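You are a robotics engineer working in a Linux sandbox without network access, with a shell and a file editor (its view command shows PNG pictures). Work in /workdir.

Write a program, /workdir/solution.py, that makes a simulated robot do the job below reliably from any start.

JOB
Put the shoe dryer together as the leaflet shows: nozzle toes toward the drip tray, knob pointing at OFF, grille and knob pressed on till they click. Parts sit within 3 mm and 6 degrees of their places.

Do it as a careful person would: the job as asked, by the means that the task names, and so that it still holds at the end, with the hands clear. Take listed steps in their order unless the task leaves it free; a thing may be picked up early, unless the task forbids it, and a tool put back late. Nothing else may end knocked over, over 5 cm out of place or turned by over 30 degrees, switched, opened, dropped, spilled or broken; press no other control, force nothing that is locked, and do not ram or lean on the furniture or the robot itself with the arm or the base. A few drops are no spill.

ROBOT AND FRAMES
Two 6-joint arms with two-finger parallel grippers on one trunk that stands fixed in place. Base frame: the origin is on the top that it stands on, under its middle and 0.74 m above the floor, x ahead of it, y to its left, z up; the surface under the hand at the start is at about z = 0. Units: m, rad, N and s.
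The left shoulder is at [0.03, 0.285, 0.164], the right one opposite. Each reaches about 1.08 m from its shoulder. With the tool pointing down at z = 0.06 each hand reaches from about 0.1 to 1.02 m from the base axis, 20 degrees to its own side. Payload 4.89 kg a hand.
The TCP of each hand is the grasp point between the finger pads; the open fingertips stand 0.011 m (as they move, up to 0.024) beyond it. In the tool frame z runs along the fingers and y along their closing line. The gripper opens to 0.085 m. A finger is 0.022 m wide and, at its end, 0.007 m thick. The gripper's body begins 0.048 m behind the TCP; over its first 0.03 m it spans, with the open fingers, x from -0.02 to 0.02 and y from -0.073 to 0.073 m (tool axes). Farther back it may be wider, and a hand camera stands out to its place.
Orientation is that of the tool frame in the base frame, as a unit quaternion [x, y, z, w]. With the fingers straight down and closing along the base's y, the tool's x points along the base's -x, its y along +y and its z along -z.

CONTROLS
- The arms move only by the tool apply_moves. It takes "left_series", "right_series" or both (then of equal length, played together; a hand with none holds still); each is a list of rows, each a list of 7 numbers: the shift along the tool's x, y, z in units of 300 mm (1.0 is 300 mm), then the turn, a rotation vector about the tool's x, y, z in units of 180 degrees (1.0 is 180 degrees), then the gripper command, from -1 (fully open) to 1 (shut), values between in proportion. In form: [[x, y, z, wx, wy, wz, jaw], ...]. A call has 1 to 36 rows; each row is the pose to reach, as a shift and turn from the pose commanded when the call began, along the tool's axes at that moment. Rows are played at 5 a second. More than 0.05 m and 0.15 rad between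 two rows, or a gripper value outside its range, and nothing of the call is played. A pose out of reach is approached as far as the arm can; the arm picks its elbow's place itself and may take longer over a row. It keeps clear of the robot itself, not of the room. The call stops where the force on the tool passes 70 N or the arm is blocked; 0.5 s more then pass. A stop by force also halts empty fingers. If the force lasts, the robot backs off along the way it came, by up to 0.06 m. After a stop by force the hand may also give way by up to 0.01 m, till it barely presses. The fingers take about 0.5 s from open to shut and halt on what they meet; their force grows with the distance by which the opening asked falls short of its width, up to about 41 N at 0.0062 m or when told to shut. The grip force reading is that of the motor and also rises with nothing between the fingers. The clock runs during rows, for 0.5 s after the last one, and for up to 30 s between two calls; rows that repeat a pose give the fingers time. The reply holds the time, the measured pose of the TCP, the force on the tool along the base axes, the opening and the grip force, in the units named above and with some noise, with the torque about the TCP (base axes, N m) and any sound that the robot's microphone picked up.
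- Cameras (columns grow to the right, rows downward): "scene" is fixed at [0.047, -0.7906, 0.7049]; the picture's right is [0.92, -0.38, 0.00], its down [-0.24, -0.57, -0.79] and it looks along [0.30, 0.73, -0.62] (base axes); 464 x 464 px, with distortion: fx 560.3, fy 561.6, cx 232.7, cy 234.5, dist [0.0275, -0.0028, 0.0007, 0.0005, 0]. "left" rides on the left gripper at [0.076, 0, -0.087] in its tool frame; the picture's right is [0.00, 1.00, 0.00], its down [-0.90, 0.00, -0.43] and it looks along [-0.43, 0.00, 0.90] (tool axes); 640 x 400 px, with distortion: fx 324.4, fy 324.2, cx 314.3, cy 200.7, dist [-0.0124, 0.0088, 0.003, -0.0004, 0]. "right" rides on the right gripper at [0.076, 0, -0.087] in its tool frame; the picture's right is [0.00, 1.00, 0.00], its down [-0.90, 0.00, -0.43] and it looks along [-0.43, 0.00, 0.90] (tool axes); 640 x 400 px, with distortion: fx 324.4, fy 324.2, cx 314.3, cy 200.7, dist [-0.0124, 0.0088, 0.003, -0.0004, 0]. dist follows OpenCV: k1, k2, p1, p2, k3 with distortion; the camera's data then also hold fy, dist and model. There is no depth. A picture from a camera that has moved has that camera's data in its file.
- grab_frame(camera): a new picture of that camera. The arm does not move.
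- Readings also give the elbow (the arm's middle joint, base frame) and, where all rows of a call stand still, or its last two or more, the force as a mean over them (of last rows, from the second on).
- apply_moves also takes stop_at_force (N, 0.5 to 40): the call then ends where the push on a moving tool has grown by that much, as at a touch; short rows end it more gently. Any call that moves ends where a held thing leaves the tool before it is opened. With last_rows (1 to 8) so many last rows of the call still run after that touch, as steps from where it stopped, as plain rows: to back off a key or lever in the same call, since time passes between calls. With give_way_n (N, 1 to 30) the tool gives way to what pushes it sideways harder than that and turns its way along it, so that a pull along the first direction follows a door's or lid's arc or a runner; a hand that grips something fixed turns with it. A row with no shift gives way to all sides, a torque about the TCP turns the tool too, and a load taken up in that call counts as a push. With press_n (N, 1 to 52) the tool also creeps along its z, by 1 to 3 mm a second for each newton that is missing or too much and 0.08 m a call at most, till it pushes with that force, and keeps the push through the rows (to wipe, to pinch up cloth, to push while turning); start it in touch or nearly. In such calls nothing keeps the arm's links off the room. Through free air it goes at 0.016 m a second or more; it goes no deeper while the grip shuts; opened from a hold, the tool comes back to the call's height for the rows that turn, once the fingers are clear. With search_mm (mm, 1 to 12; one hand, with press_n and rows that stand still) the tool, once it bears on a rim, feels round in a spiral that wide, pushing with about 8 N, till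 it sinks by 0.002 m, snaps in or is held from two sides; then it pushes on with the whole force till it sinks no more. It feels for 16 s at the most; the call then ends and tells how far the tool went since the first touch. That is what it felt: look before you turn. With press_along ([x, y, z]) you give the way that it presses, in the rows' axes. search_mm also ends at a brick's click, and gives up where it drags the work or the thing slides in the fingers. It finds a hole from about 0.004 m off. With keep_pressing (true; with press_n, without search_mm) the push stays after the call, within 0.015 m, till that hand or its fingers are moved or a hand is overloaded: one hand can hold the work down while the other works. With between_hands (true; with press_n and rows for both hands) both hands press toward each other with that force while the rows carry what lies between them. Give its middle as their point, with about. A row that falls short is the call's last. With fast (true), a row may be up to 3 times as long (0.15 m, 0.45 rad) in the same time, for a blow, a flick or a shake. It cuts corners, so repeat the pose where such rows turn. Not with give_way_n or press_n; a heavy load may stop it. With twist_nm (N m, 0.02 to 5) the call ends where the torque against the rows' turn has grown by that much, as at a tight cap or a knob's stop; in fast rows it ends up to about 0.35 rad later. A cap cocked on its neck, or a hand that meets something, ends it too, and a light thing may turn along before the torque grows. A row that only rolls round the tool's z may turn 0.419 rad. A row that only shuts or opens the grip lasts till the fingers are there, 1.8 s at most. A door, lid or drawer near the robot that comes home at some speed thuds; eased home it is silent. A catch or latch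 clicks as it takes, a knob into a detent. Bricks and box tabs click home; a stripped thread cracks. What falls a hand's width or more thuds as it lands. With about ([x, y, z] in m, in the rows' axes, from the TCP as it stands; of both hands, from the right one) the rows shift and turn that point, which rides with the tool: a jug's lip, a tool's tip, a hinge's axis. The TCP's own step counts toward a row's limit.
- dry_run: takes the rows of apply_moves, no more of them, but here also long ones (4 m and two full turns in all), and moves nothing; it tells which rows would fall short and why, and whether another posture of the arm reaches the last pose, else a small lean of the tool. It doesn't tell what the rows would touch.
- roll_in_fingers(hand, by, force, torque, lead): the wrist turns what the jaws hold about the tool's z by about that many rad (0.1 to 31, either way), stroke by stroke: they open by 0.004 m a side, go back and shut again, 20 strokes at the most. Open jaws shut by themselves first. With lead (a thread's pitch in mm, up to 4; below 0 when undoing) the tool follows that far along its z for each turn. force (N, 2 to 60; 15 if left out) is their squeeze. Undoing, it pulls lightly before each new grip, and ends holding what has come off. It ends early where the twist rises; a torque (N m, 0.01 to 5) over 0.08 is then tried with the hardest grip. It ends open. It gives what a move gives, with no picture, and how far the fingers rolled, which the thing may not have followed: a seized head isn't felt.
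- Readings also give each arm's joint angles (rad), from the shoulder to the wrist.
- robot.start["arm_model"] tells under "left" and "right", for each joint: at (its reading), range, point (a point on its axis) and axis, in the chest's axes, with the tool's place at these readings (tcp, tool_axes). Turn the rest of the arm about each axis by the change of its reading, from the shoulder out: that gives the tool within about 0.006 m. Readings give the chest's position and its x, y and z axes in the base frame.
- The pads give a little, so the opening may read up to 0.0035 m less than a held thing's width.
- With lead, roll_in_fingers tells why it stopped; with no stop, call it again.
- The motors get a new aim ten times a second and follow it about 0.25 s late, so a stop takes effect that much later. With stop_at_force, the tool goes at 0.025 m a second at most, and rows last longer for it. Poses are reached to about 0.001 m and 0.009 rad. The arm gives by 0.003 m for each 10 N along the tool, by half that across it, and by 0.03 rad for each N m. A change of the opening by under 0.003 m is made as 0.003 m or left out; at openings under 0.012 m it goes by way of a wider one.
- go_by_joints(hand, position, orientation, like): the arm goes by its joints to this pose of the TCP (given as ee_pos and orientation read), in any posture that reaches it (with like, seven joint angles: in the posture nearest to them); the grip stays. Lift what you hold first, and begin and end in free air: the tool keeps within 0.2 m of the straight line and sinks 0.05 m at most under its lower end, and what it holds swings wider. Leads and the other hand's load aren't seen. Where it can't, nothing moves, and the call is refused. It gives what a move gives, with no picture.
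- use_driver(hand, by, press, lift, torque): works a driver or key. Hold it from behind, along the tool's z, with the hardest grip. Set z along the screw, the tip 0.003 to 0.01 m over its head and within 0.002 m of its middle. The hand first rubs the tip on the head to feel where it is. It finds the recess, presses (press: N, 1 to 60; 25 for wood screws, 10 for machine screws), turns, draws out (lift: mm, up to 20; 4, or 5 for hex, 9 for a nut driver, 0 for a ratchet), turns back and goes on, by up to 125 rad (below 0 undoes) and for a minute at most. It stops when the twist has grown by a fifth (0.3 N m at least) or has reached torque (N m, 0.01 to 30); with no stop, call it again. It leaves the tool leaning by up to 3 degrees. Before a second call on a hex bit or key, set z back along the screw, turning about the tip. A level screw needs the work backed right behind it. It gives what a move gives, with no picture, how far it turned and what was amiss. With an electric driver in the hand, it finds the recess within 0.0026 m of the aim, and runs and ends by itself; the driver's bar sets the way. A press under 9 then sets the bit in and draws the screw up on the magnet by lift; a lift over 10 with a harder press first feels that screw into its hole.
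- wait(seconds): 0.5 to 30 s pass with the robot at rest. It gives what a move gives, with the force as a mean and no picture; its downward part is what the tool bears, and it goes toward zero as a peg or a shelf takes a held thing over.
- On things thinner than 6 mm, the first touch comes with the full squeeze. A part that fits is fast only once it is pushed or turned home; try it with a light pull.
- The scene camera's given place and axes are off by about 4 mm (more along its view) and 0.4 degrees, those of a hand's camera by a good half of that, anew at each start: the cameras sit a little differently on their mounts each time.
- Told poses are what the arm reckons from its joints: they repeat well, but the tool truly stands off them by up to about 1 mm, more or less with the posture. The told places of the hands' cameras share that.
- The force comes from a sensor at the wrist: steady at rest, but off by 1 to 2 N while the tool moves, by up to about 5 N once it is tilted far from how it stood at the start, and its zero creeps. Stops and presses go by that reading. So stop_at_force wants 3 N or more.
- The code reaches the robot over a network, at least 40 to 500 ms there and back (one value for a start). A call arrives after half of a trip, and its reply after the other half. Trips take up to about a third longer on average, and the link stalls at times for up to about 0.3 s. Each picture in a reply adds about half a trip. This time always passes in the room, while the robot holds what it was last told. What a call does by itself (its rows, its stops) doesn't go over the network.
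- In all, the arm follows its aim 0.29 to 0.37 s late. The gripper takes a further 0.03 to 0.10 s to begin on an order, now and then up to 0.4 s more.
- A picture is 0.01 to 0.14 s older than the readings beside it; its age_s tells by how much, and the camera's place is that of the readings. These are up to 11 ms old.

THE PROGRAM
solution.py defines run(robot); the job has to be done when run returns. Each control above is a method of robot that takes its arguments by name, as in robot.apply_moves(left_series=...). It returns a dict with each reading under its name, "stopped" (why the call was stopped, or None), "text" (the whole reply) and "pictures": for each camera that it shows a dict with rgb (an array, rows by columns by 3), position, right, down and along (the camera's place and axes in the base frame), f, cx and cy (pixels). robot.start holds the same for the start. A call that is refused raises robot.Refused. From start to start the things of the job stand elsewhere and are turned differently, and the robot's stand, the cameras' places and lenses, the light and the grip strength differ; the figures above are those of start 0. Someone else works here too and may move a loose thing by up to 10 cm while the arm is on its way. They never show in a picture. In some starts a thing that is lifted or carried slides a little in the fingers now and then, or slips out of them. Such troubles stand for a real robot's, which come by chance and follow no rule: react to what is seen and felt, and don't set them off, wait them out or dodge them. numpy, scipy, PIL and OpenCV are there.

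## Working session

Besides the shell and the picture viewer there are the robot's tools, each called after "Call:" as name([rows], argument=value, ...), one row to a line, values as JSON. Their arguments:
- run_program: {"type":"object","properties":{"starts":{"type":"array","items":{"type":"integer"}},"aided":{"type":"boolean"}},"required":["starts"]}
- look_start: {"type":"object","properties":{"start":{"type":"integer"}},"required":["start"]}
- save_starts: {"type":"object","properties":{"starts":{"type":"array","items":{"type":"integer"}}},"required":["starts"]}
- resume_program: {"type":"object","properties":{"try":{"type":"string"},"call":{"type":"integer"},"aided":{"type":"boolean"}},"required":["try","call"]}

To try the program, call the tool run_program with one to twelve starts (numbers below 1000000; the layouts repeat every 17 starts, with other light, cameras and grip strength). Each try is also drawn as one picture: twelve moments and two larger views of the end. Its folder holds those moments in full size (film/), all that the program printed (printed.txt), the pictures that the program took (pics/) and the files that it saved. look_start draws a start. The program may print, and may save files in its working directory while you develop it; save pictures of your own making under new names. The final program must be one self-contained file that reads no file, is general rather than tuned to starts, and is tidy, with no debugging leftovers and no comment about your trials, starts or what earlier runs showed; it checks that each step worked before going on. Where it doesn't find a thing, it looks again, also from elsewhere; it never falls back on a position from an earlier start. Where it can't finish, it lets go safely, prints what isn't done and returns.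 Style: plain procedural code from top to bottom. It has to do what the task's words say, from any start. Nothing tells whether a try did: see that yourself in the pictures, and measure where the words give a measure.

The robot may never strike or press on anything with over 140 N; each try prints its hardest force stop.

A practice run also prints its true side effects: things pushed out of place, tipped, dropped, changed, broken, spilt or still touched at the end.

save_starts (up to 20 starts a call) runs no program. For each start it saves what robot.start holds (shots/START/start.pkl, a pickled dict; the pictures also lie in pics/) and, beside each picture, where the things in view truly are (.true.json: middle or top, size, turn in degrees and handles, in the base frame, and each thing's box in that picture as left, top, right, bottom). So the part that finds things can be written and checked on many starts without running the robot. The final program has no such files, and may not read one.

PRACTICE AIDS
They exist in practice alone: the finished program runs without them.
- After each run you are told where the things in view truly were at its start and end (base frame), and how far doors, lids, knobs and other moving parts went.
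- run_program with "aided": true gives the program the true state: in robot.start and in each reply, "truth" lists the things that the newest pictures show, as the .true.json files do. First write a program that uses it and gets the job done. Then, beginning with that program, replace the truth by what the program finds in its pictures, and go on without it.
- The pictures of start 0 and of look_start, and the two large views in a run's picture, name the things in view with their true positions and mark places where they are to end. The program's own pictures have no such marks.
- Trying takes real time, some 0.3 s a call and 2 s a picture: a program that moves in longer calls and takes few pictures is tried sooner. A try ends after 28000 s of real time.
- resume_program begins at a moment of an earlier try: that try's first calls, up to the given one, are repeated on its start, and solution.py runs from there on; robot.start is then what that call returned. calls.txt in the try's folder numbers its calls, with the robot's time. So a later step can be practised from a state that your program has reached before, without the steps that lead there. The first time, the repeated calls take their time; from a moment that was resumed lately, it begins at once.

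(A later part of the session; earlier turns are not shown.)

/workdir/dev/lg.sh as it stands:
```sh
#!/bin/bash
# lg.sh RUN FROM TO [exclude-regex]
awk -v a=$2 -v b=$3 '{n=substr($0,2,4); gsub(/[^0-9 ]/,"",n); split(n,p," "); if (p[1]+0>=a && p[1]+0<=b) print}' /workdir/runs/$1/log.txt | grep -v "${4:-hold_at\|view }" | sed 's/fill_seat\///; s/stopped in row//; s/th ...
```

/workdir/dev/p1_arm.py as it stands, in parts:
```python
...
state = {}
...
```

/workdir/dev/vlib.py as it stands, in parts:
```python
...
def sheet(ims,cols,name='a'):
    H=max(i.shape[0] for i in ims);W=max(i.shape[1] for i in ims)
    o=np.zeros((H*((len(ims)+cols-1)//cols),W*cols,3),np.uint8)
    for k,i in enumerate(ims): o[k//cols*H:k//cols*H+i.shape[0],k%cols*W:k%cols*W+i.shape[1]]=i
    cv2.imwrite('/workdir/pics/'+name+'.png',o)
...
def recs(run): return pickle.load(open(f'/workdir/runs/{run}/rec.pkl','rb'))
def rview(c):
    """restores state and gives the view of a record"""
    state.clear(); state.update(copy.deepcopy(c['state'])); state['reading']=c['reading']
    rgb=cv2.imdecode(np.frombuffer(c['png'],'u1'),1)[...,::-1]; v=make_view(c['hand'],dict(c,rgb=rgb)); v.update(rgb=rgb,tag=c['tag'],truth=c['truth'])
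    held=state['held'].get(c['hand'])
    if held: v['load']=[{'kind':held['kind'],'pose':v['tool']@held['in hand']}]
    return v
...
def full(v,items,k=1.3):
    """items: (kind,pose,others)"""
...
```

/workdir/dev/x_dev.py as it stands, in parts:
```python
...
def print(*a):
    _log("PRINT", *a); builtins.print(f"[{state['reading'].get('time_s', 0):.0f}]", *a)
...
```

```bash
cd /workdir; W=200 bash dev/lg.sh 024_start50 156 300 "hold_at\|follow" | head -150
```

```text
[156 338.5] view 45 left fill_seat age 0.047
[156 338.5] body [-0.11,-0.34,-0.0] [-0.0,-0.0,-0.01] sup 0.92 seen 0.59 [416.9,62.7,-0.0] yaw -89.1 tilt 0.0 TRUE [417.0,63.0,0.0] yaw -89.0 tilt 0
[156 338.5] at seat grille 3 True sup 0.97 seen 1.00 worth 0.97 [-0.1,0.0,53.8] yaw 120.3 tilt 0.3 TRUE [417.0,63.0,54.0] yaw 49.0 tilt 0
[156 338.5] SEAT 4 tray
[156 338.5] take tray [244.9,422.6,-0.0] yaw -99.9 tilt 0.0 right tilt 0 width 0.003 open 0.027 score 0.0280 goal [327.0,61.3,14.0] yaw -89.1 tilt 0.0
[157 340.8] r take/come_over/set_jaws 2 [441.2,37.6,651.7] F [-0.33,-0.44,1.35] T [0.03,0.05,0.01] w 0.0272 
[161 351.1] view 46 right take/come_over age 0.043
[162 353.1] r take/come_over/glide 2 [217.1,375.8,142.5] F [-0.2,-0.2,1.1] T [0.03,-0.04,0.02] w 0.0272 
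[163 358.3] r take 21 {'saf': 6} [217.1,376.2,41.0] F [0.2,-0.7,0.7] T [0.09,0.02,0.03] w 0.0272 
[164 359.6] r take/glide 2 {'saf': 6} [217.1,376.3,38.3] F [-0.3,-0.6,0.2] T [0.09,-0.06,0.02] w 0.0272 
[165 361.1] r take/set_jaws 2 [217.1,376.3,38.4] F [-0.26,-0.71,0.44] T [0.13,-0.08,-0.01] w 0.0027 
[166 361.1] view 47 right take/note_grip age 0.036
[166 361.1] grip [-0.0,-0.05,-0.0] [-0.0,0.0,-0.02] sup 0.23 seen 0.31 [246.8,421.7,0.0] yaw -100.3 tilt 0.0 TRUE [256.0,475.0,0.0] yaw -100.0 tilt 0
[167 363.0] r take 3 {'saf': 12} [217.3,375.7,49.8] F [-0.2,-0.4,-0.9] T [0.02,-0.03,-0.01] w 0.0027 
[168 365.2] r take/glide 6 [217.0,375.9,157.8] F [0.1,0.3,-0.8] T [-0.09,0.02,-0.01] w 0.0027 
[171 368.4] view 48 right insert/sight age 0.05
[171 368.4] held [-0.15,0.0,-1.19] [-0.0,-0.5,0.0] [326.9,62.2,122.3] yaw -89.0 tilt 0.4 TRUE [326.0,116.0,120.0] yaw -89.0 tilt 0
[171 368.4] body [0.02,-0.63,-0.0] [0.0,0.0,0.01] sup 0.95 seen 0.27 [417.0,62.1,-0.0] yaw -89.1 tilt 0.0 TRUE [417.0,63.0,0.0] yaw -89.0 tilt 0
[173 371.7] view 49 right insert/sight age 0.047
[173 371.7] held same [327.0,60.7,38.9] yaw -89.0 tilt 0.2 TRUE [326.0,115.0,36.0] yaw -89.0 tilt 0
[173 371.7] body [0.16,-0.0,-0.0] [0.0,-0.0,0.0] sup 1.00 seen 0.07 [417.1,62.1,-0.0] yaw -89.1 tilt 0.0 TRUE [417.0,63.0,0.0] yaw -89.0 tilt 0
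[176 376.6] r insert/feel_in/glide 9 {'saf': 3.5} [307.7,11.2,61.7] F [0.2,-0.3,-0.2] T [0.1,0.01,-0.02] w 0.0027 STOP 5 
[177 378.3] r insert/feel_in/press 4 {'press_n': 6} [307.5,10.7,57.5] F [1.21,-0.94,2.06] T [0.39,-0.09,0.04] w 0.0027 
[178 378.3] view 50 right insert/feel_in age 0.029
[178 378.3] held same [327.8,61.2,20.4] yaw -89.3 tilt 0.8 TRUE [327.0,115.0,19.0] yaw -89.0 tilt 2
[179 380.7] r insert/feel_in/glide 5 {'saf': 3.5} [307.6,10.5,53.5] F [0.2,-0.3,1.4] T [0.25,-0.08,0.05] w 0.0027 STOP 5 
[180 382.4] r insert/feel_in/press 4 {'press_n': 6} [307.5,10.7,53.4] F [1.66,-1.41,4.16] T [0.29,-0.11,0.06] w 0.0027 
[181 382.4] view 51 right insert/feel_in age 0.051
[181 382.4] held same [327.9,61.1,16.2] yaw -89.3 tilt 0.6 TRUE [327.0,115.0,14.0] yaw -89.0 tilt 3
[182 384.8] r insert/feel_in/press 5 {'press_n': 8} [307.5,10.9,53.4] F [0.03,-1.05,6.89] T [0.27,-0.12,0.05] w 0.0027 
[183 386.8] r let_go/set_jaws 2 [307.5,10.9,53.4] F [-0.47,-0.08,0.44] T [0.02,-0.11,0.03] w 0.0149 
[184 389.5] r let_go 9 [306.7,11.9,171.0] F [-0.3,-0.1,-0.2] T [0.03,-0.07,0.01] w 0.0149 
[185 389.5] view 52 right fill_seat age 0.042
[185 389.5] body [-0.15,-0.07,-0.0] [0.0,0.0,-0.01] sup 0.98 seen 0.34 [417.0,62.0,-0.0] yaw -89.1 tilt 0.0 TRUE [417.0,63.0,0.0] yaw -89.0 tilt 0
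[185 389.5] at seat tray 4 False sup 0.61 seen 0.75 worth 0.61 [0.0,-91.1,18.9] yaw -0.1 tilt 2.2 TRUE [327.0,116.0,14.0] yaw -89.0 tilt 3
[185 389.5] ! fill_seat the tray is not seen in its seat
[185 389.5] PRINT the tray is not seen in its seat
[185 389.5] RECOVER
[185 389.5] INSPECT
[186 391.7] r look_around/look/set_jaws 2 [306.8,11.9,170.8] F [-0.19,-0.23,-0.11] T [0.04,-0.06,0.01] w 0.0853 
[188 395.2] view 53 right inspect/look_around/look age 0.023
[190 398.2] view 54 right inspect/look_around/look age 0.051
[192 402.5] view 55 right inspect/look_around/look age 0.051
[192 402.5] body [0.09,-0.23,-0.0] [-0.0,-0.0,-0.02] sup 0.89 seen 0.80 [417.1,61.8,-0.0] yaw -89.1 tilt 0.0 TRUE [417.0,63.0,0.0] yaw -89.0 tilt 0
[192 402.5] at seat filter 0 True sup 0.85 seen 0.57 worth 0.85 [-69.5,0.3,21.9] yaw -179.5 tilt 0.2 TRUE [417.0,133.0,22.0] yaw 91.0 tilt 0
[192 402.5] at seat knob 2 True sup 0.92 seen 1.00 worth 0.92 [70.1,-10.3,60.0] yaw 0.4 tilt 0.1 TRUE [408.0,-7.0,60.0] yaw -89.0 tilt 0
[192 402.5] at seat grille 3 True sup 0.95 seen 1.00 worth 0.95 [0.0,0.1,53.8] yaw 120.4 tilt 0.6 TRUE [417.0,63.0,54.0] yaw 49.0 tilt 0
[192 402.5] at seat tray 4 False sup 0.68 seen 1.00 worth 0.68 [-0.2,-91.8,19.0] yaw -0.1 tilt 12.7 TRUE [327.0,116.0,14.0] yaw -89.0 tilt 3
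[192 402.5] ! inspect the tray does not sit right
[192 402.5] ! recover the tray does not sit right
[192 402.5] PRINT the tray does not sit right
[192 402.5] RECOVER
[192 402.5] SEAT 4 tray
[192 402.5] plan_help True cpu 0.8
[192 402.5] take tray [325.3,60.6,19.0] yaw -89.3 tilt 12.7 right tilt 0 width 0.003 open 0.027 score 0.0195 goal [390.0,-391.0,0.0] yaw 150.0 tilt 0.0
[193 406.4] r take/come_over/set_jaws 2 [356.4,132.6,230.7] F [0.8,-1.05,0.32] T [0.22,0.13,0.02] w 0.0268 
[196 411.3] view 56 right take/come_over age 0.055
[197 413.3] r take/come_over/glide 2 [318.3,63.1,164.5] F [-0.9,-0.5,0.0] T [0.07,-0.14,-0.01] w 0.0268 
[198 418.4] r take 21 {'saf': 6} [311.8,63.0,63.2] F [-0.7,-0.1,0.0] T [0.02,-0.11,0.03] w 0.0268 
[199 419.7] r take/glide 2 {'saf': 6} [311.9,62.8,60.1] F [-0.5,-0.5,0.1] T [0.07,-0.07,0.0] w 0.0268 
[200 421.2] r take/set_jaws 2 [311.9,62.9,60.2] F [-1.27,-0.02,0.42] T [0.05,-0.17,0.11] w 0.0032 
[201 421.2] view 57 right take/note_grip age 0.042
[201 421.2] grip [0.0,-0.06,-0.0] [-0.0,-0.0,-0.0] sup 0.52 seen 0.26 [324.8,62.9,18.9] yaw -89.6 tilt 11.9 TRUE [328.0,116.0,14.0] yaw -89.0 tilt 3
[202 423.2] r take 10 {'saf': 12} [315.8,62.8,77.8] F [-0.9,0.2,-0.3] T [-0.04,-0.12,0.02] w 0.0 STOP 5 the held thing left the tool; the commanded pose is now the 
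[202 423.2] LOSE tray [328.7,62.7,36.5] yaw -89.9 tilt 11.9 sup 0.52 seen 0.26 None
[202 423.2] ! take the tray is not in the fingers
[202 423.2] ! fill_seat the tray is not in the fingers
[202 423.2] PRINT the tray is not in the fingers
[202 423.2] RECOVER
[203 424.7] r recover/set_jaws 2 [315.9,62.8,77.8] F [-0.99,0.08,-0.54] T [0.03,-0.12,0.01] w 0.012 
[204 428.8] r recover/rise_clear 8 {'saf': 12} [321.6,62.6,156.8] F [-0.7,-0.2,-0.7] T [0.03,-0.1,-0.01] w 0.012 
[205 430.7] r look_around/look/set_jaws 2 [321.7,62.7,156.7] F [-0.62,-0.16,-0.59] T [0.02,-0.13,-0.01] w 0.0853 
[207 434.2] view 58 right <lambda>/look_around/look age 0.044
[209 438.1] view 59 right <lambda>/look_around/look age 0.046
[211 444.4] view 60 right <lambda>/look_around/look age 0.045
[211 444.4] at seat tray 4 True sup 0.68 seen 1.00 worth 0.68 [-0.1,-88.6,13.9] yaw 0.0 tilt 0.2 TRUE [327.0,115.0,14.0] yaw -89.0 tilt 3
[211 444.4] still missing []
[211 444.4] INSPECT
[213 448.6] view 61 right inspect/look_around/look age 0.037
[215 451.5] view 62 right inspect/look_around/look age 0.054
[217 455.9] view 63 right inspect/look_around/look age 0.028
[217 455.9] body [-0.02,0.08,-0.0] [-0.0,-0.0,-0.01] sup 0.89 seen 0.80 [417.0,61.8,-0.0] yaw -89.1 tilt 0.0 TRUE [417.0,63.0,0.0] yaw -89.0 tilt 0
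[217 455.9] at seat filter 0 True sup 0.84 seen 0.57 worth 0.84 [-69.6,0.3,21.9] yaw -179.3 tilt 0.2 TRUE [417.0,133.0,22.0] yaw 91.0 tilt 0
[217 455.9] at seat knob 2 True sup 0.92 seen 1.00 worth 0.92 [70.1,-10.3,60.0] yaw 0.6 tilt 0.1 TRUE [408.0,-7.0,60.0] yaw -89.0 tilt 0
[217 455.9] at seat grille 3 True sup 0.96 seen 1.00 worth 0.96 [-0.0,0.1,53.8] yaw 120.3 tilt 0.6 TRUE [417.0,63.0,54.0] yaw 49.0 tilt 0
[217 455.9] at seat tray 4 False sup 0.67 seen 0.88 worth 0.67 [-0.1,-87.7,18.9] yaw -0.3 tilt 12.4 TRUE [327.0,115.0,14.0] yaw -89.0 tilt 3
[217 455.9] ! inspect the tray does not sit right
[217 455.9] ! recover the tray does not sit right
[217 455.9] PRINT the tray does not sit right
[217 455.9] RECOVER
[217 455.9] SEAT 4 tray
[217 455.9] plan_help True cpu 0.8
[217 455.9] take tray [329.3,60.6,18.9] yaw -89.4 tilt 12.4 right tilt 0 width 0.003 open 0.027 score 0.0169 goal [390.0,-391.0,0.0] yaw 150.0 tilt 0.0
[218 459.7] r take/come_over/set_jaws 2 [357.1,132.7,230.6] F [0.88,-0.88,0.32] T [0.15,0.13,0.01] w 0.0272 
[221 464.5] view 64 right take/come_over age 0.042
[222 466.5] r take/come_over/glide 2 [296.3,65.2,154.7] F [0.5,-0.8,0.3] T [0.15,0.06,0.04] w 0.0272 
[223 471.6] r take 21 {'saf': 6} [302.1,64.7,55.5] F [0.3,-0.6,0.7] T [0.11,0.05,0.03] w 0.0272 
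[224 473.1] r take/glide 3 {'saf': 6} [302.9,64.7,51.0] F [0.0,-0.6,0.6] T [0.1,0.0,0.04] w 0.0272 
[225 474.6] r take/set_jaws 2 [303.0,64.7,51.1] F [0.19,-0.37,0.42] T [0.1,-0.02,0.02] w 0.0027 
[226 474.6] view 65 right take/note_grip age 0.031
[226 474.6] grip [0.0,0.04,-0.0] [0.0,-0.0,0.02] sup 0.50 seen 0.26 [331.2,65.0,19.0] yaw -89.9 tilt 12.3 TRUE [328.0,114.0,14.0] yaw -90.0 tilt 13
[227 477.8] r take 10 {'saf': 12} [296.5,65.0,88.5] F [0.3,-0.4,0.0] T [0.06,0.02,0.0] w 0.0 STOP 10 the held thing left the tool; the commanded pose is now th 
[227 477.8] LOSE tray [324.7,65.3,56.4] yaw -89.9 tilt 12.3 sup 0.50 seen 0.26 None
[227 477.8] ! take the tray is not in the fingers
[227 477.8] ! fill_seat the tray is not in the fingers
[227 477.8] PRINT the tray is not in the fingers
[227 477.8] RECOVER
[228 479.2] r recover/set_jaws 2 [296.4,65.1,88.5] F [0.29,-0.46,-0.03] T [0.1,0.03,0.01] w 0.012 
[229 482.5] r recover/rise_clear 6 {'saf': 12} [290.1,64.8,147.1] F [0.0,-0.9,0.1] T [0.13,-0.02,0.03] w 0.012 
[230 484.2] r look_around/look/set_jaws 2 [290.1,64.8,147.1] F [0.07,-0.58,-0.05] T [0.09,-0.07,0.01] w 0.0848 
[232 487.9] view 66 right <lambda>/look_around/look age 0.023
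[234 491.8] view 67 right <lambda>/look_around/look age 0.035
[236 498.1] view 68 right <lambda>/look_around/look age 0.048
[236 498.1] at seat tray 4 False sup 0.68 seen 1.00 worth 0.68 [0.4,-89.3,25.4] yaw -0.5 tilt 0.1 TRUE [328.0,112.0,14.0] yaw -89.0 tilt 3
[236 498.1] still missing []
[236 498.1] INSPECT
[238 502.3] view 69 right inspect/look_around/look age 0.052
[240 505.2] view 70 right inspect/look_around/look age 0.036
[242 509.5] view 71 right inspect/look_around/look age 0.05
[242 509.5] body [0.24,-0.12,-0.0] [-0.0,0.0,-0.01] sup 0.89 seen 0.80 [417.3,61.7,-0.0] yaw -89.2 tilt 0.0 TRUE [417.0,63.0,0.0] yaw -89.0 tilt 0
[242 509.5] at seat filter 0 True sup 0.82 seen 0.57 worth 0.82 [-69.6,0.2,22.0] yaw -179.4 tilt 0.2 TRUE [417.0,133.0,22.0] yaw 91.0 tilt 0
[242 509.5] at seat knob 2 True sup 0.92 seen 1.00 worth 0.92 [70.1,-10.4,60.2] yaw 0.3 tilt 0.1 TRUE [409.0,-7.0,60.0] yaw -89.0 tilt 0
[242 509.5] at seat grille 3 True sup 0.96 seen 1.00 worth 0.96 [0.0,0.1,53.9] yaw 120.4 tilt 0.6 TRUE [417.0,63.0,54.0] yaw 49.0 tilt 0
[242 509.5] SEAT 4 tray
[242 509.5] take tray [327.8,60.1,25.4] yaw -89.6 tilt 0.1 right tilt 0 width 0.003 open 0.027 score 0.0350 goal [327.3,60.4,14.0] yaw -89.2 tilt 0.0
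[243 512.4] r take/come_over/set_jaws 2 [356.7,132.3,230.6] F [0.68,-0.82,0.19] T [0.15,0.09,0.02] w 0.0276 
[246 517.4] view 72 right take/come_over age 0.023
[247 519.4] r take/come_over/glide 2 [306.0,10.0,168.1] F [-0.1,-0.4,0.2] T [0.08,-0.02,0.02] w 0.0276 
[248 524.5] r take 21 {'saf': 6} [306.6,9.7,67.2] F [-0.3,-0.7,0.6] T [0.1,-0.08,0.02] w 0.0276 
[249 526.0] r take/glide 3 {'saf': 6} [305.6,9.9,63.2] F [-0.4,-0.2,0.2] T [0.04,-0.08,0.0] w 0.0276 
[250 527.5] r take/set_jaws 2 [305.5,9.9,63.1] F [-0.53,-0.39,0.01] T [0.08,-0.13,0.01] w 0.0 
[250 527.5] LOSE tray [325.5,60.3,25.4] yaw -89.2 tilt 0.0 sup 0.60 seen 0.77 0.5987261146496815
[250 527.5] ! take the tray is not in the fingers
[250 527.5] ! fill_seat the tray is not in the fingers
[250 527.5] PRINT the tray is not in the fingers
[250 527.5] RECOVER
[251 529.0] r recover/set_jaws 2 [305.5,9.9,63.1] F [-0.52,-0.38,0.04] T [0.03,-0.11,0.01] w 0.012 
[252 533.1] r recover/rise_clear 8 {'saf': 12} [305.2,9.7,143.3] F [-0.5,-0.1,-0.1] T [0.01,-0.1,-0.01] w 0.012 
[253 534.8] r look_around/look/set_jaws 2 [305.2,9.7,143.2] F [-0.38,0.07,-0.07] T [-0.01,-0.09,-0.01] w 0.0848 
[255 538.5] view 73 right <lambda>/look_around/look age 0.045
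[257 542.5] view 74 right <lambda>/look_around/look age 0.047
[259 548.8] view 75 right <lambda>/look_around/look age 0.053
[259 548.8] at seat tray 4 False sup 0.71 seen 1.00 worth 0.71 [0.4,-89.5,25.4] yaw -0.5 tilt 0.1 TRUE [328.0,112.0,14.0] yaw -89.0 tilt 3
[259 548.8] still missing []
[259 548.8] SEAT 4 tray
[259 548.8] take tray [327.8,59.9,25.4] yaw -89.6 tilt 0.1 right tilt 0 width 0.003 open 0.027 score 0.0350 goal [327.3,60.4,14.0] yaw -89.2 tilt 0.0
[260 551.3] r take/come_over/set_jaws 2 [325.0,118.2,296.9] F [-0.54,-0.7,0.45] T [0.08,-0.08,0.0] w 0.0272 
[263 557.3] view 76 right take/come_over age 0.025
[264 559.3] r take/come_over/glide 2 [306.3,9.4,167.6] F [-0.5,0.0,0.5] T [0.01,-0.1,0.0] w 0.0272 
[265 564.4] r take 21 {'saf': 6} [306.3,9.7,67.6] F [-0.7,-0.6,0.9] T [0.09,-0.11,0.0] w 0.0268 
```

```bash
cd /workdir; export OMP_NUM_THREADS=1 OPENBLAS_NUM_THREADS=1; cat > dev/e.py <<'EOF'
exec(open('/workdir/dev/vlib.py').read())
ims=[]
for run in ('024_start50','024_start73','024_start72'):
    R=recs(run)
    ks=[k for k,c in enumerate(R) if c['state']['held'].get(c['hand'],{}).get('kind')=='tray']
    print(run,[(k,R[k]['tag'].split('/')[-1]) for k in ks])
    for k in ks[:3]:
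        v=rview(R[k]); p=state['held'][v['hand']]
        v['load']=[]
        ims.append(full(v,[('tray',v['tool']@p['in hand'],())],0.95))
sheet(ims,3)
EOF
python3 dev/e.py
```

```text
024_start50 [(47, 'note_grip'), (48, 'sight'), (49, 'sight'), (50, 'feel_in'), (51, 'feel_in'), (57, 'note_grip'), (65, 'note_grip')]
024_start73 [(44, 'note_grip'), (45, 'sight'), (46, 'sight'), (47, 'feel_in'), (48, 'feel_in'), (49, 'feel_in'), (50, 'feel_in'), (51, 'feel_in'), (52, 'feel_in'), (53, 'sight'), (54, 'sight'), (55, 'feel_in'), (56, 'feel_in'), (57, 'feel_in'), (58, 'feel_in'), (59, 'feel_in'), (60, 'feel_in'), (61, 'sight'), (62, 'sight'), (63, 'feel_in'), (64, 'feel_in'), (65, 'feel_in'), (66, 'feel_in'), (67, 'feel_in'), (68, 'feel_in'), (69, 'sight'), (74, 'note_grip'), (75, 'sight'), (76, 'sight'), (77, 'feel_in')]
024_start72 [(57, 'note_grip'), (58, 'sight'), (59, 'sight'), (60, 'feel_in'), (61, 'feel_in'), (62, 'feel_in'), (63, 'feel_in'), (64, 'feel_in')]
```

View /workdir/pics/a.png

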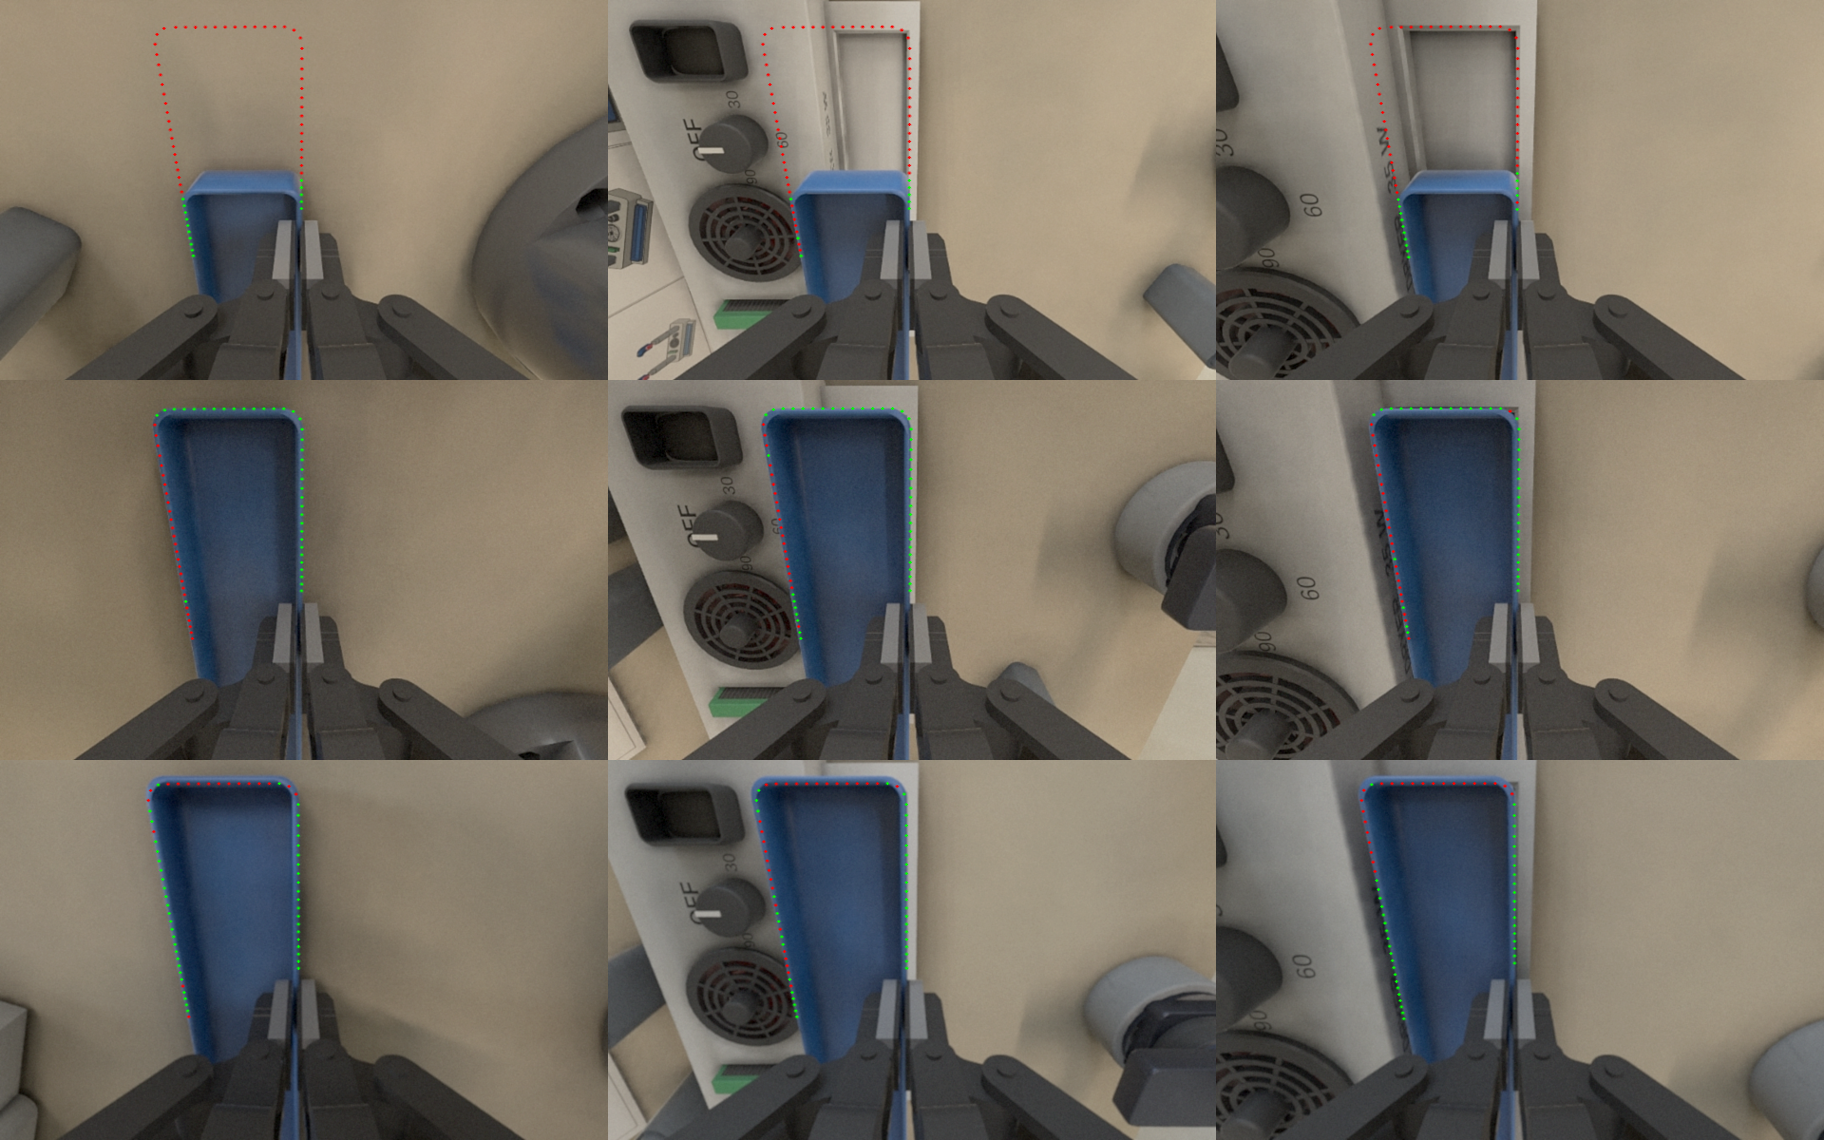

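```bash
cd /workdir; export OMP_NUM_THREADS=1 OPENBLAS_NUM_THREADS=1; W=190 bash dev/lg.sh 024_start73 154 205 "hold_at\|follow" | head -75; cat > dev/e.py <<'EOF'
exec(open('/workdir/dev/vlib.py').read())
ims=[]
R=recs('024_start73')
for k in (44,46,47,48,49,50,52,53):
    v=rview(R[k]); p=state['held'][v['hand']]
    v['load']=[]
    im=full(v,[('tray',v['tool']@p['in hand'],())],2)[0:660,240:740]
    cv2.putText(im,str(k),(5,25),0,.9,(0,255,255),2); ims.append(im)
sheet(ims,4)
EOF
python3 dev/e.py
```

```text
[154 333.4] view 42 left fill_seat age 0.023
[154 333.4] body [-0.22,0.05,-0.0] [0.0,-0.0,-0.01] sup 0.93 seen 0.60 [331.7,53.3,-0.0] yaw -90.0 tilt 0.0 TRUE [333.0,53.0,0.0] yaw -90.0 tilt 0
[154 333.4] at seat grille 3 True sup 0.98 seen 1.00 worth 0.98 [-0.1,0.1,54.0] yaw 119.7 tilt 0.1 TRUE [333.0,53.0,54.0] yaw -22.0 tilt 0
[154 333.4] SEAT 4 tray
[154 333.4] take tray [238.4,386.4,0.0] yaw 104.8 tilt 0.0 right tilt 0 width 0.003 open 0.027 score 0.0336 goal [241.7,53.3,14.0] yaw 90.0 tilt 0.0
[155 335.7] r take/come_over/set_jaws 2 [574.1,-121.7,650.6] F [0.99,0.05,2.79] T [0.02,0.42,0.07] w 0.0269 
[159 345.6] view 43 right take/come_over age 0.024
[160 347.9] r take/come_over/glide 2 [231.9,331.1,142.2] F [-0.4,-0.3,0.5] T [0.06,-0.03,-0.01] w 0.0269 
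[161 353.2] r take 21 {'saf': 6} [232.0,331.5,41.7] F [-0.1,-0.2,0.2] T [0.05,-0.01,-0.01] w 0.0269 
[162 354.8] r take/glide 3 {'saf': 6} [232.0,331.7,37.7] F [0.0,-0.6,-0.2] T [0.11,0.01,0.0] w 0.0269 
[163 356.6] r take/set_jaws 2 [231.9,331.8,37.8] F [-0.06,-0.39,-0.07] T [0.05,0.0,0.01] w 0.0028 
[164 356.6] view 44 right take/note_grip age 0.031
[164 356.6] grip [0.08,0.12,-0.0] [0.0,-0.0,0.06] sup 0.59 seen 0.31 [239.9,384.8,0.0] yaw 104.3 tilt 0.0 TRUE [240.0,384.0,0.0] yaw -76.0 tilt 0
[165 358.7] r take 3 {'saf': 12} [232.0,331.5,50.0] F [-0.4,0.0,-0.9] T [0.01,-0.04,-0.03] w 0.0028 
[166 361.1] r take/glide 6 [232.1,331.3,157.7] F [0.3,0.0,-0.7] T [-0.01,0.06,-0.03] w 0.0028 
[169 364.1] view 45 right insert/sight age 0.04
[169 364.1] held same [240.6,53.0,118.5] yaw 89.9 tilt 0.0 TRUE [241.0,53.0,118.0] yaw -90.0 tilt 0
[169 364.1] body [0.76,-0.0,0.0] [0.0,0.0,0.01] sup 0.95 seen 0.31 [332.5,53.3,-0.0] yaw -90.0 tilt 0.0 TRUE [333.0,53.0,0.0] yaw -90.0 tilt 0
[171 367.8] view 46 right insert/sight age 0.034
[171 367.8] held same [241.9,53.8,39.1] yaw 89.9 tilt 0.2 TRUE [242.0,53.0,39.0] yaw -90.0 tilt 0
[171 367.8] body [0.2,0.06,0.0] [-0.0,0.0,0.01] sup 1.00 seen 0.07 [332.7,53.4,-0.0] yaw -89.9 tilt 0.0 TRUE [333.0,53.0,0.0] yaw -90.0 tilt 0
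[174 374.1] r insert/feel_in/glide 8 {'saf': 3.5} [222.9,4.4,51.7] F [0.3,-0.3,0.7] T [0.06,0.01,-0.1] w 0.0031 STOP 8 
[175 375.9] r insert/feel_in/press 4 {'press_n': 6} [222.6,4.4,51.7] F [1.49,-0.64,4.3] T [0.04,0.0,-0.1] w 0.0031 
[176 375.9] view 47 right insert/feel_in age 0.037
[176 375.9] held [0.36,0.0,-4.18] [-0.0,-0.5,-0.0] [243.2,53.6,18.2] yaw 90.3 tilt 0.6 TRUE [244.0,53.0,14.0] yaw -90.0 tilt 0
[177 378.3] r insert/feel_in 3 [222.7,4.2,53.4] F [0.5,-0.5,-0.1] T [0.04,-0.02,-0.12] w 0.0031 
[178 379.8] r insert/feel_in/glide 4 {'saf': 3.5} [222.9,4.7,51.8] F [0.3,0.2,0.9] T [-0.02,0.0,-0.09] w 0.0031 STOP 3 
[179 381.6] r insert/feel_in/press 4 {'press_n': 6} [222.9,4.7,51.8] F [-0.52,-0.86,4.8] T [0.16,0.01,-0.06] w 0.0031 
[180 381.6] view 48 right insert/feel_in age 0.049
[180 381.6] held same [243.5,53.9,18.2] yaw 90.3 tilt 0.5 TRUE [244.0,54.0,14.0] yaw -90.0 tilt 0
[181 383.9] r insert/feel_in 3 [222.9,4.6,53.5] F [0.3,0.0,-0.7] T [-0.01,0.01,-0.07] w 0.0031 
[182 385.5] r insert/feel_in/glide 4 {'saf': 3.5} [223.3,4.6,51.8] F [-0.1,-0.8,0.4] T [0.09,0.02,-0.06] w 0.0028 STOP 4 
[183 387.3] r insert/feel_in/press 4 {'press_n': 6} [223.2,4.6,51.8] F [-0.91,-1.42,4.6] T [0.0,0.04,-0.07] w 0.0028 
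[184 387.3] view 49 right insert/feel_in age 0.03
[184 387.3] held same [243.8,53.8,18.2] yaw 90.3 tilt 0.5 TRUE [244.0,53.0,14.0] yaw -90.0 tilt 0
[185 389.5] r insert/feel_in 3 [223.8,4.7,53.0] F [-1.5,-2.9,0.0] T [0.07,-0.05,-0.11] w 0.0031 
[186 391.0] r insert/feel_in/glide 4 {'saf': 3.5} [223.5,4.8,52.4] F [-1.1,-0.5,-0.9] T [0.09,0.03,-0.07] w 0.0031 STOP 3 
[187 392.8] r insert/feel_in/press 4 {'press_n': 6} [223.6,4.8,51.9] F [-4.57,-3.03,5.17] T [0.11,0.06,-0.11] w 0.0031 
[188 392.8] view 50 right insert/feel_in age 0.033
[188 392.8] held same [244.1,54.0,18.3] yaw 90.2 tilt 0.6 TRUE [245.0,54.0,14.0] yaw -90.0 tilt 0
[189 410.7] r insert/feel_in/press 4 {'press_n': 10,'search_mm': 4} [222.8,-2.8,51.1] F [-0.95,0.46,7.06] T [0.2,-0.18,-0.67] w 0.0036 
[189 410.7] time_s: 410.7 left_ee_pos: [0.5743,0.1224,0.6517] left_orientation: [0.136,0.911,-0.059,0.385] left_ft_force: [1.7,0.9,-0.4] left_mean force: [1.82,1.28,-0.15] left_ft_torque: [-
[190 410.7] view 51 right insert/feel_in age 0.031
[190 410.7] held [-1.5,0.0,-4.5] [-0.0,-4.0,-0.0] [241.9,49.1,23.1] yaw 94.0 tilt 5.5 TRUE [244.0,47.0,14.0] yaw -88.0 tilt 4
[191 412.9] r insert/feel_in 3 [221.7,-5.1,52.0] F [5.4,3.5,-0.8] T [0.16,-0.15,-0.61] w 0.0036 
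[192 414.3] r insert/feel_in/glide 6 {'saf': 3.5} [221.8,-5.1,51.9] F [2.2,1.3,-1.1] T [-0.04,-0.06,-0.48] w 0.0031 STOP 3 
[193 416.1] r insert/feel_in/press 4 {'press_n': 6} [221.6,-5.4,51.2] F [6.53,0.87,3.6] T [0.18,-0.12,-0.61] w 0.0036 
[194 416.1] view 52 right insert/feel_in age 0.047
[194 416.1] held [0.35,0.0,1.57] [0.0,1.5,0.0] [240.7,46.1,21.5] yaw 93.9 tilt 4.1 TRUE [242.0,45.0,14.0] yaw -88.0 tilt 4
[195 419.9] r insert/glide 10 {'saf': 10} [219.0,-6.4,77.0] F [-0.4,-0.4,-1.4] T [0.03,-0.04,-0.02] w 0.0028 
[196 419.9] view 53 right insert/sight age 0.023
[196 419.9] held [0.55,-0.0,6.61] [0.0,3.0,0.0] [237.0,44.6,40.2] yaw 94.9 tilt 2.4 TRUE [237.0,44.0,38.0] yaw -85.0 tilt 3
[196 419.9] body [-1.6,2.21,0.0] [-0.0,0.0,2.39] sup 0.74 seen 0.09 [331.1,55.6,-0.0] yaw -87.6 tilt 0.0 TRUE [332.0,49.0,0.0] yaw -88.0 tilt 0
[198 422.3] view 54 right insert/sight age 0.03
[198 422.3] held same [241.3,51.5,38.8] yaw 92.4 tilt 0.2 TRUE [241.0,51.0,39.0] yaw -88.0 tilt 0
[198 422.3] body [0.1,0.0,-0.0] [0.0,0.0,0.0] sup 0.96 seen 0.06 [331.2,55.6,-0.0] yaw -87.6 tilt 0.0 TRUE [332.0,49.0,0.0] yaw -88.0 tilt 0
[201 428.5] r insert/feel_in/glide 9 {'saf': 3.5} [222.9,1.0,54.4] F [-0.2,-0.4,1.9] T [0.32,0.02,0.0] w 0.0028 STOP 9 
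[202 430.3] r insert/feel_in/press 4 {'press_n': 6} [223.0,1.2,54.3] F [-0.54,-0.93,4.38] T [0.24,0.02,0.0] w 0.0028 
[203 430.3] view 55 right insert/feel_in age 0.04
[203 430.3] held [0.11,0.0,-3.68] [-0.0,-0.5,-0.0] [241.9,52.2,21.7] yaw 92.4 tilt 1.7 TRUE [242.0,52.0,14.0] yaw -88.0 tilt 2
[204 432.6] r insert/feel_in 3 [223.1,1.5,56.5] F [0.4,0.2,-0.5] T [0.05,-0.04,0.0] w 0.0028 
[205 434.2] r insert/feel_in/glide 6 {'saf': 3.5} [222.7,1.6,54.4] F [0.4,-0.6,0.7] T [0.32,0.07,0.0] w 0.0028 STOP 4 
```

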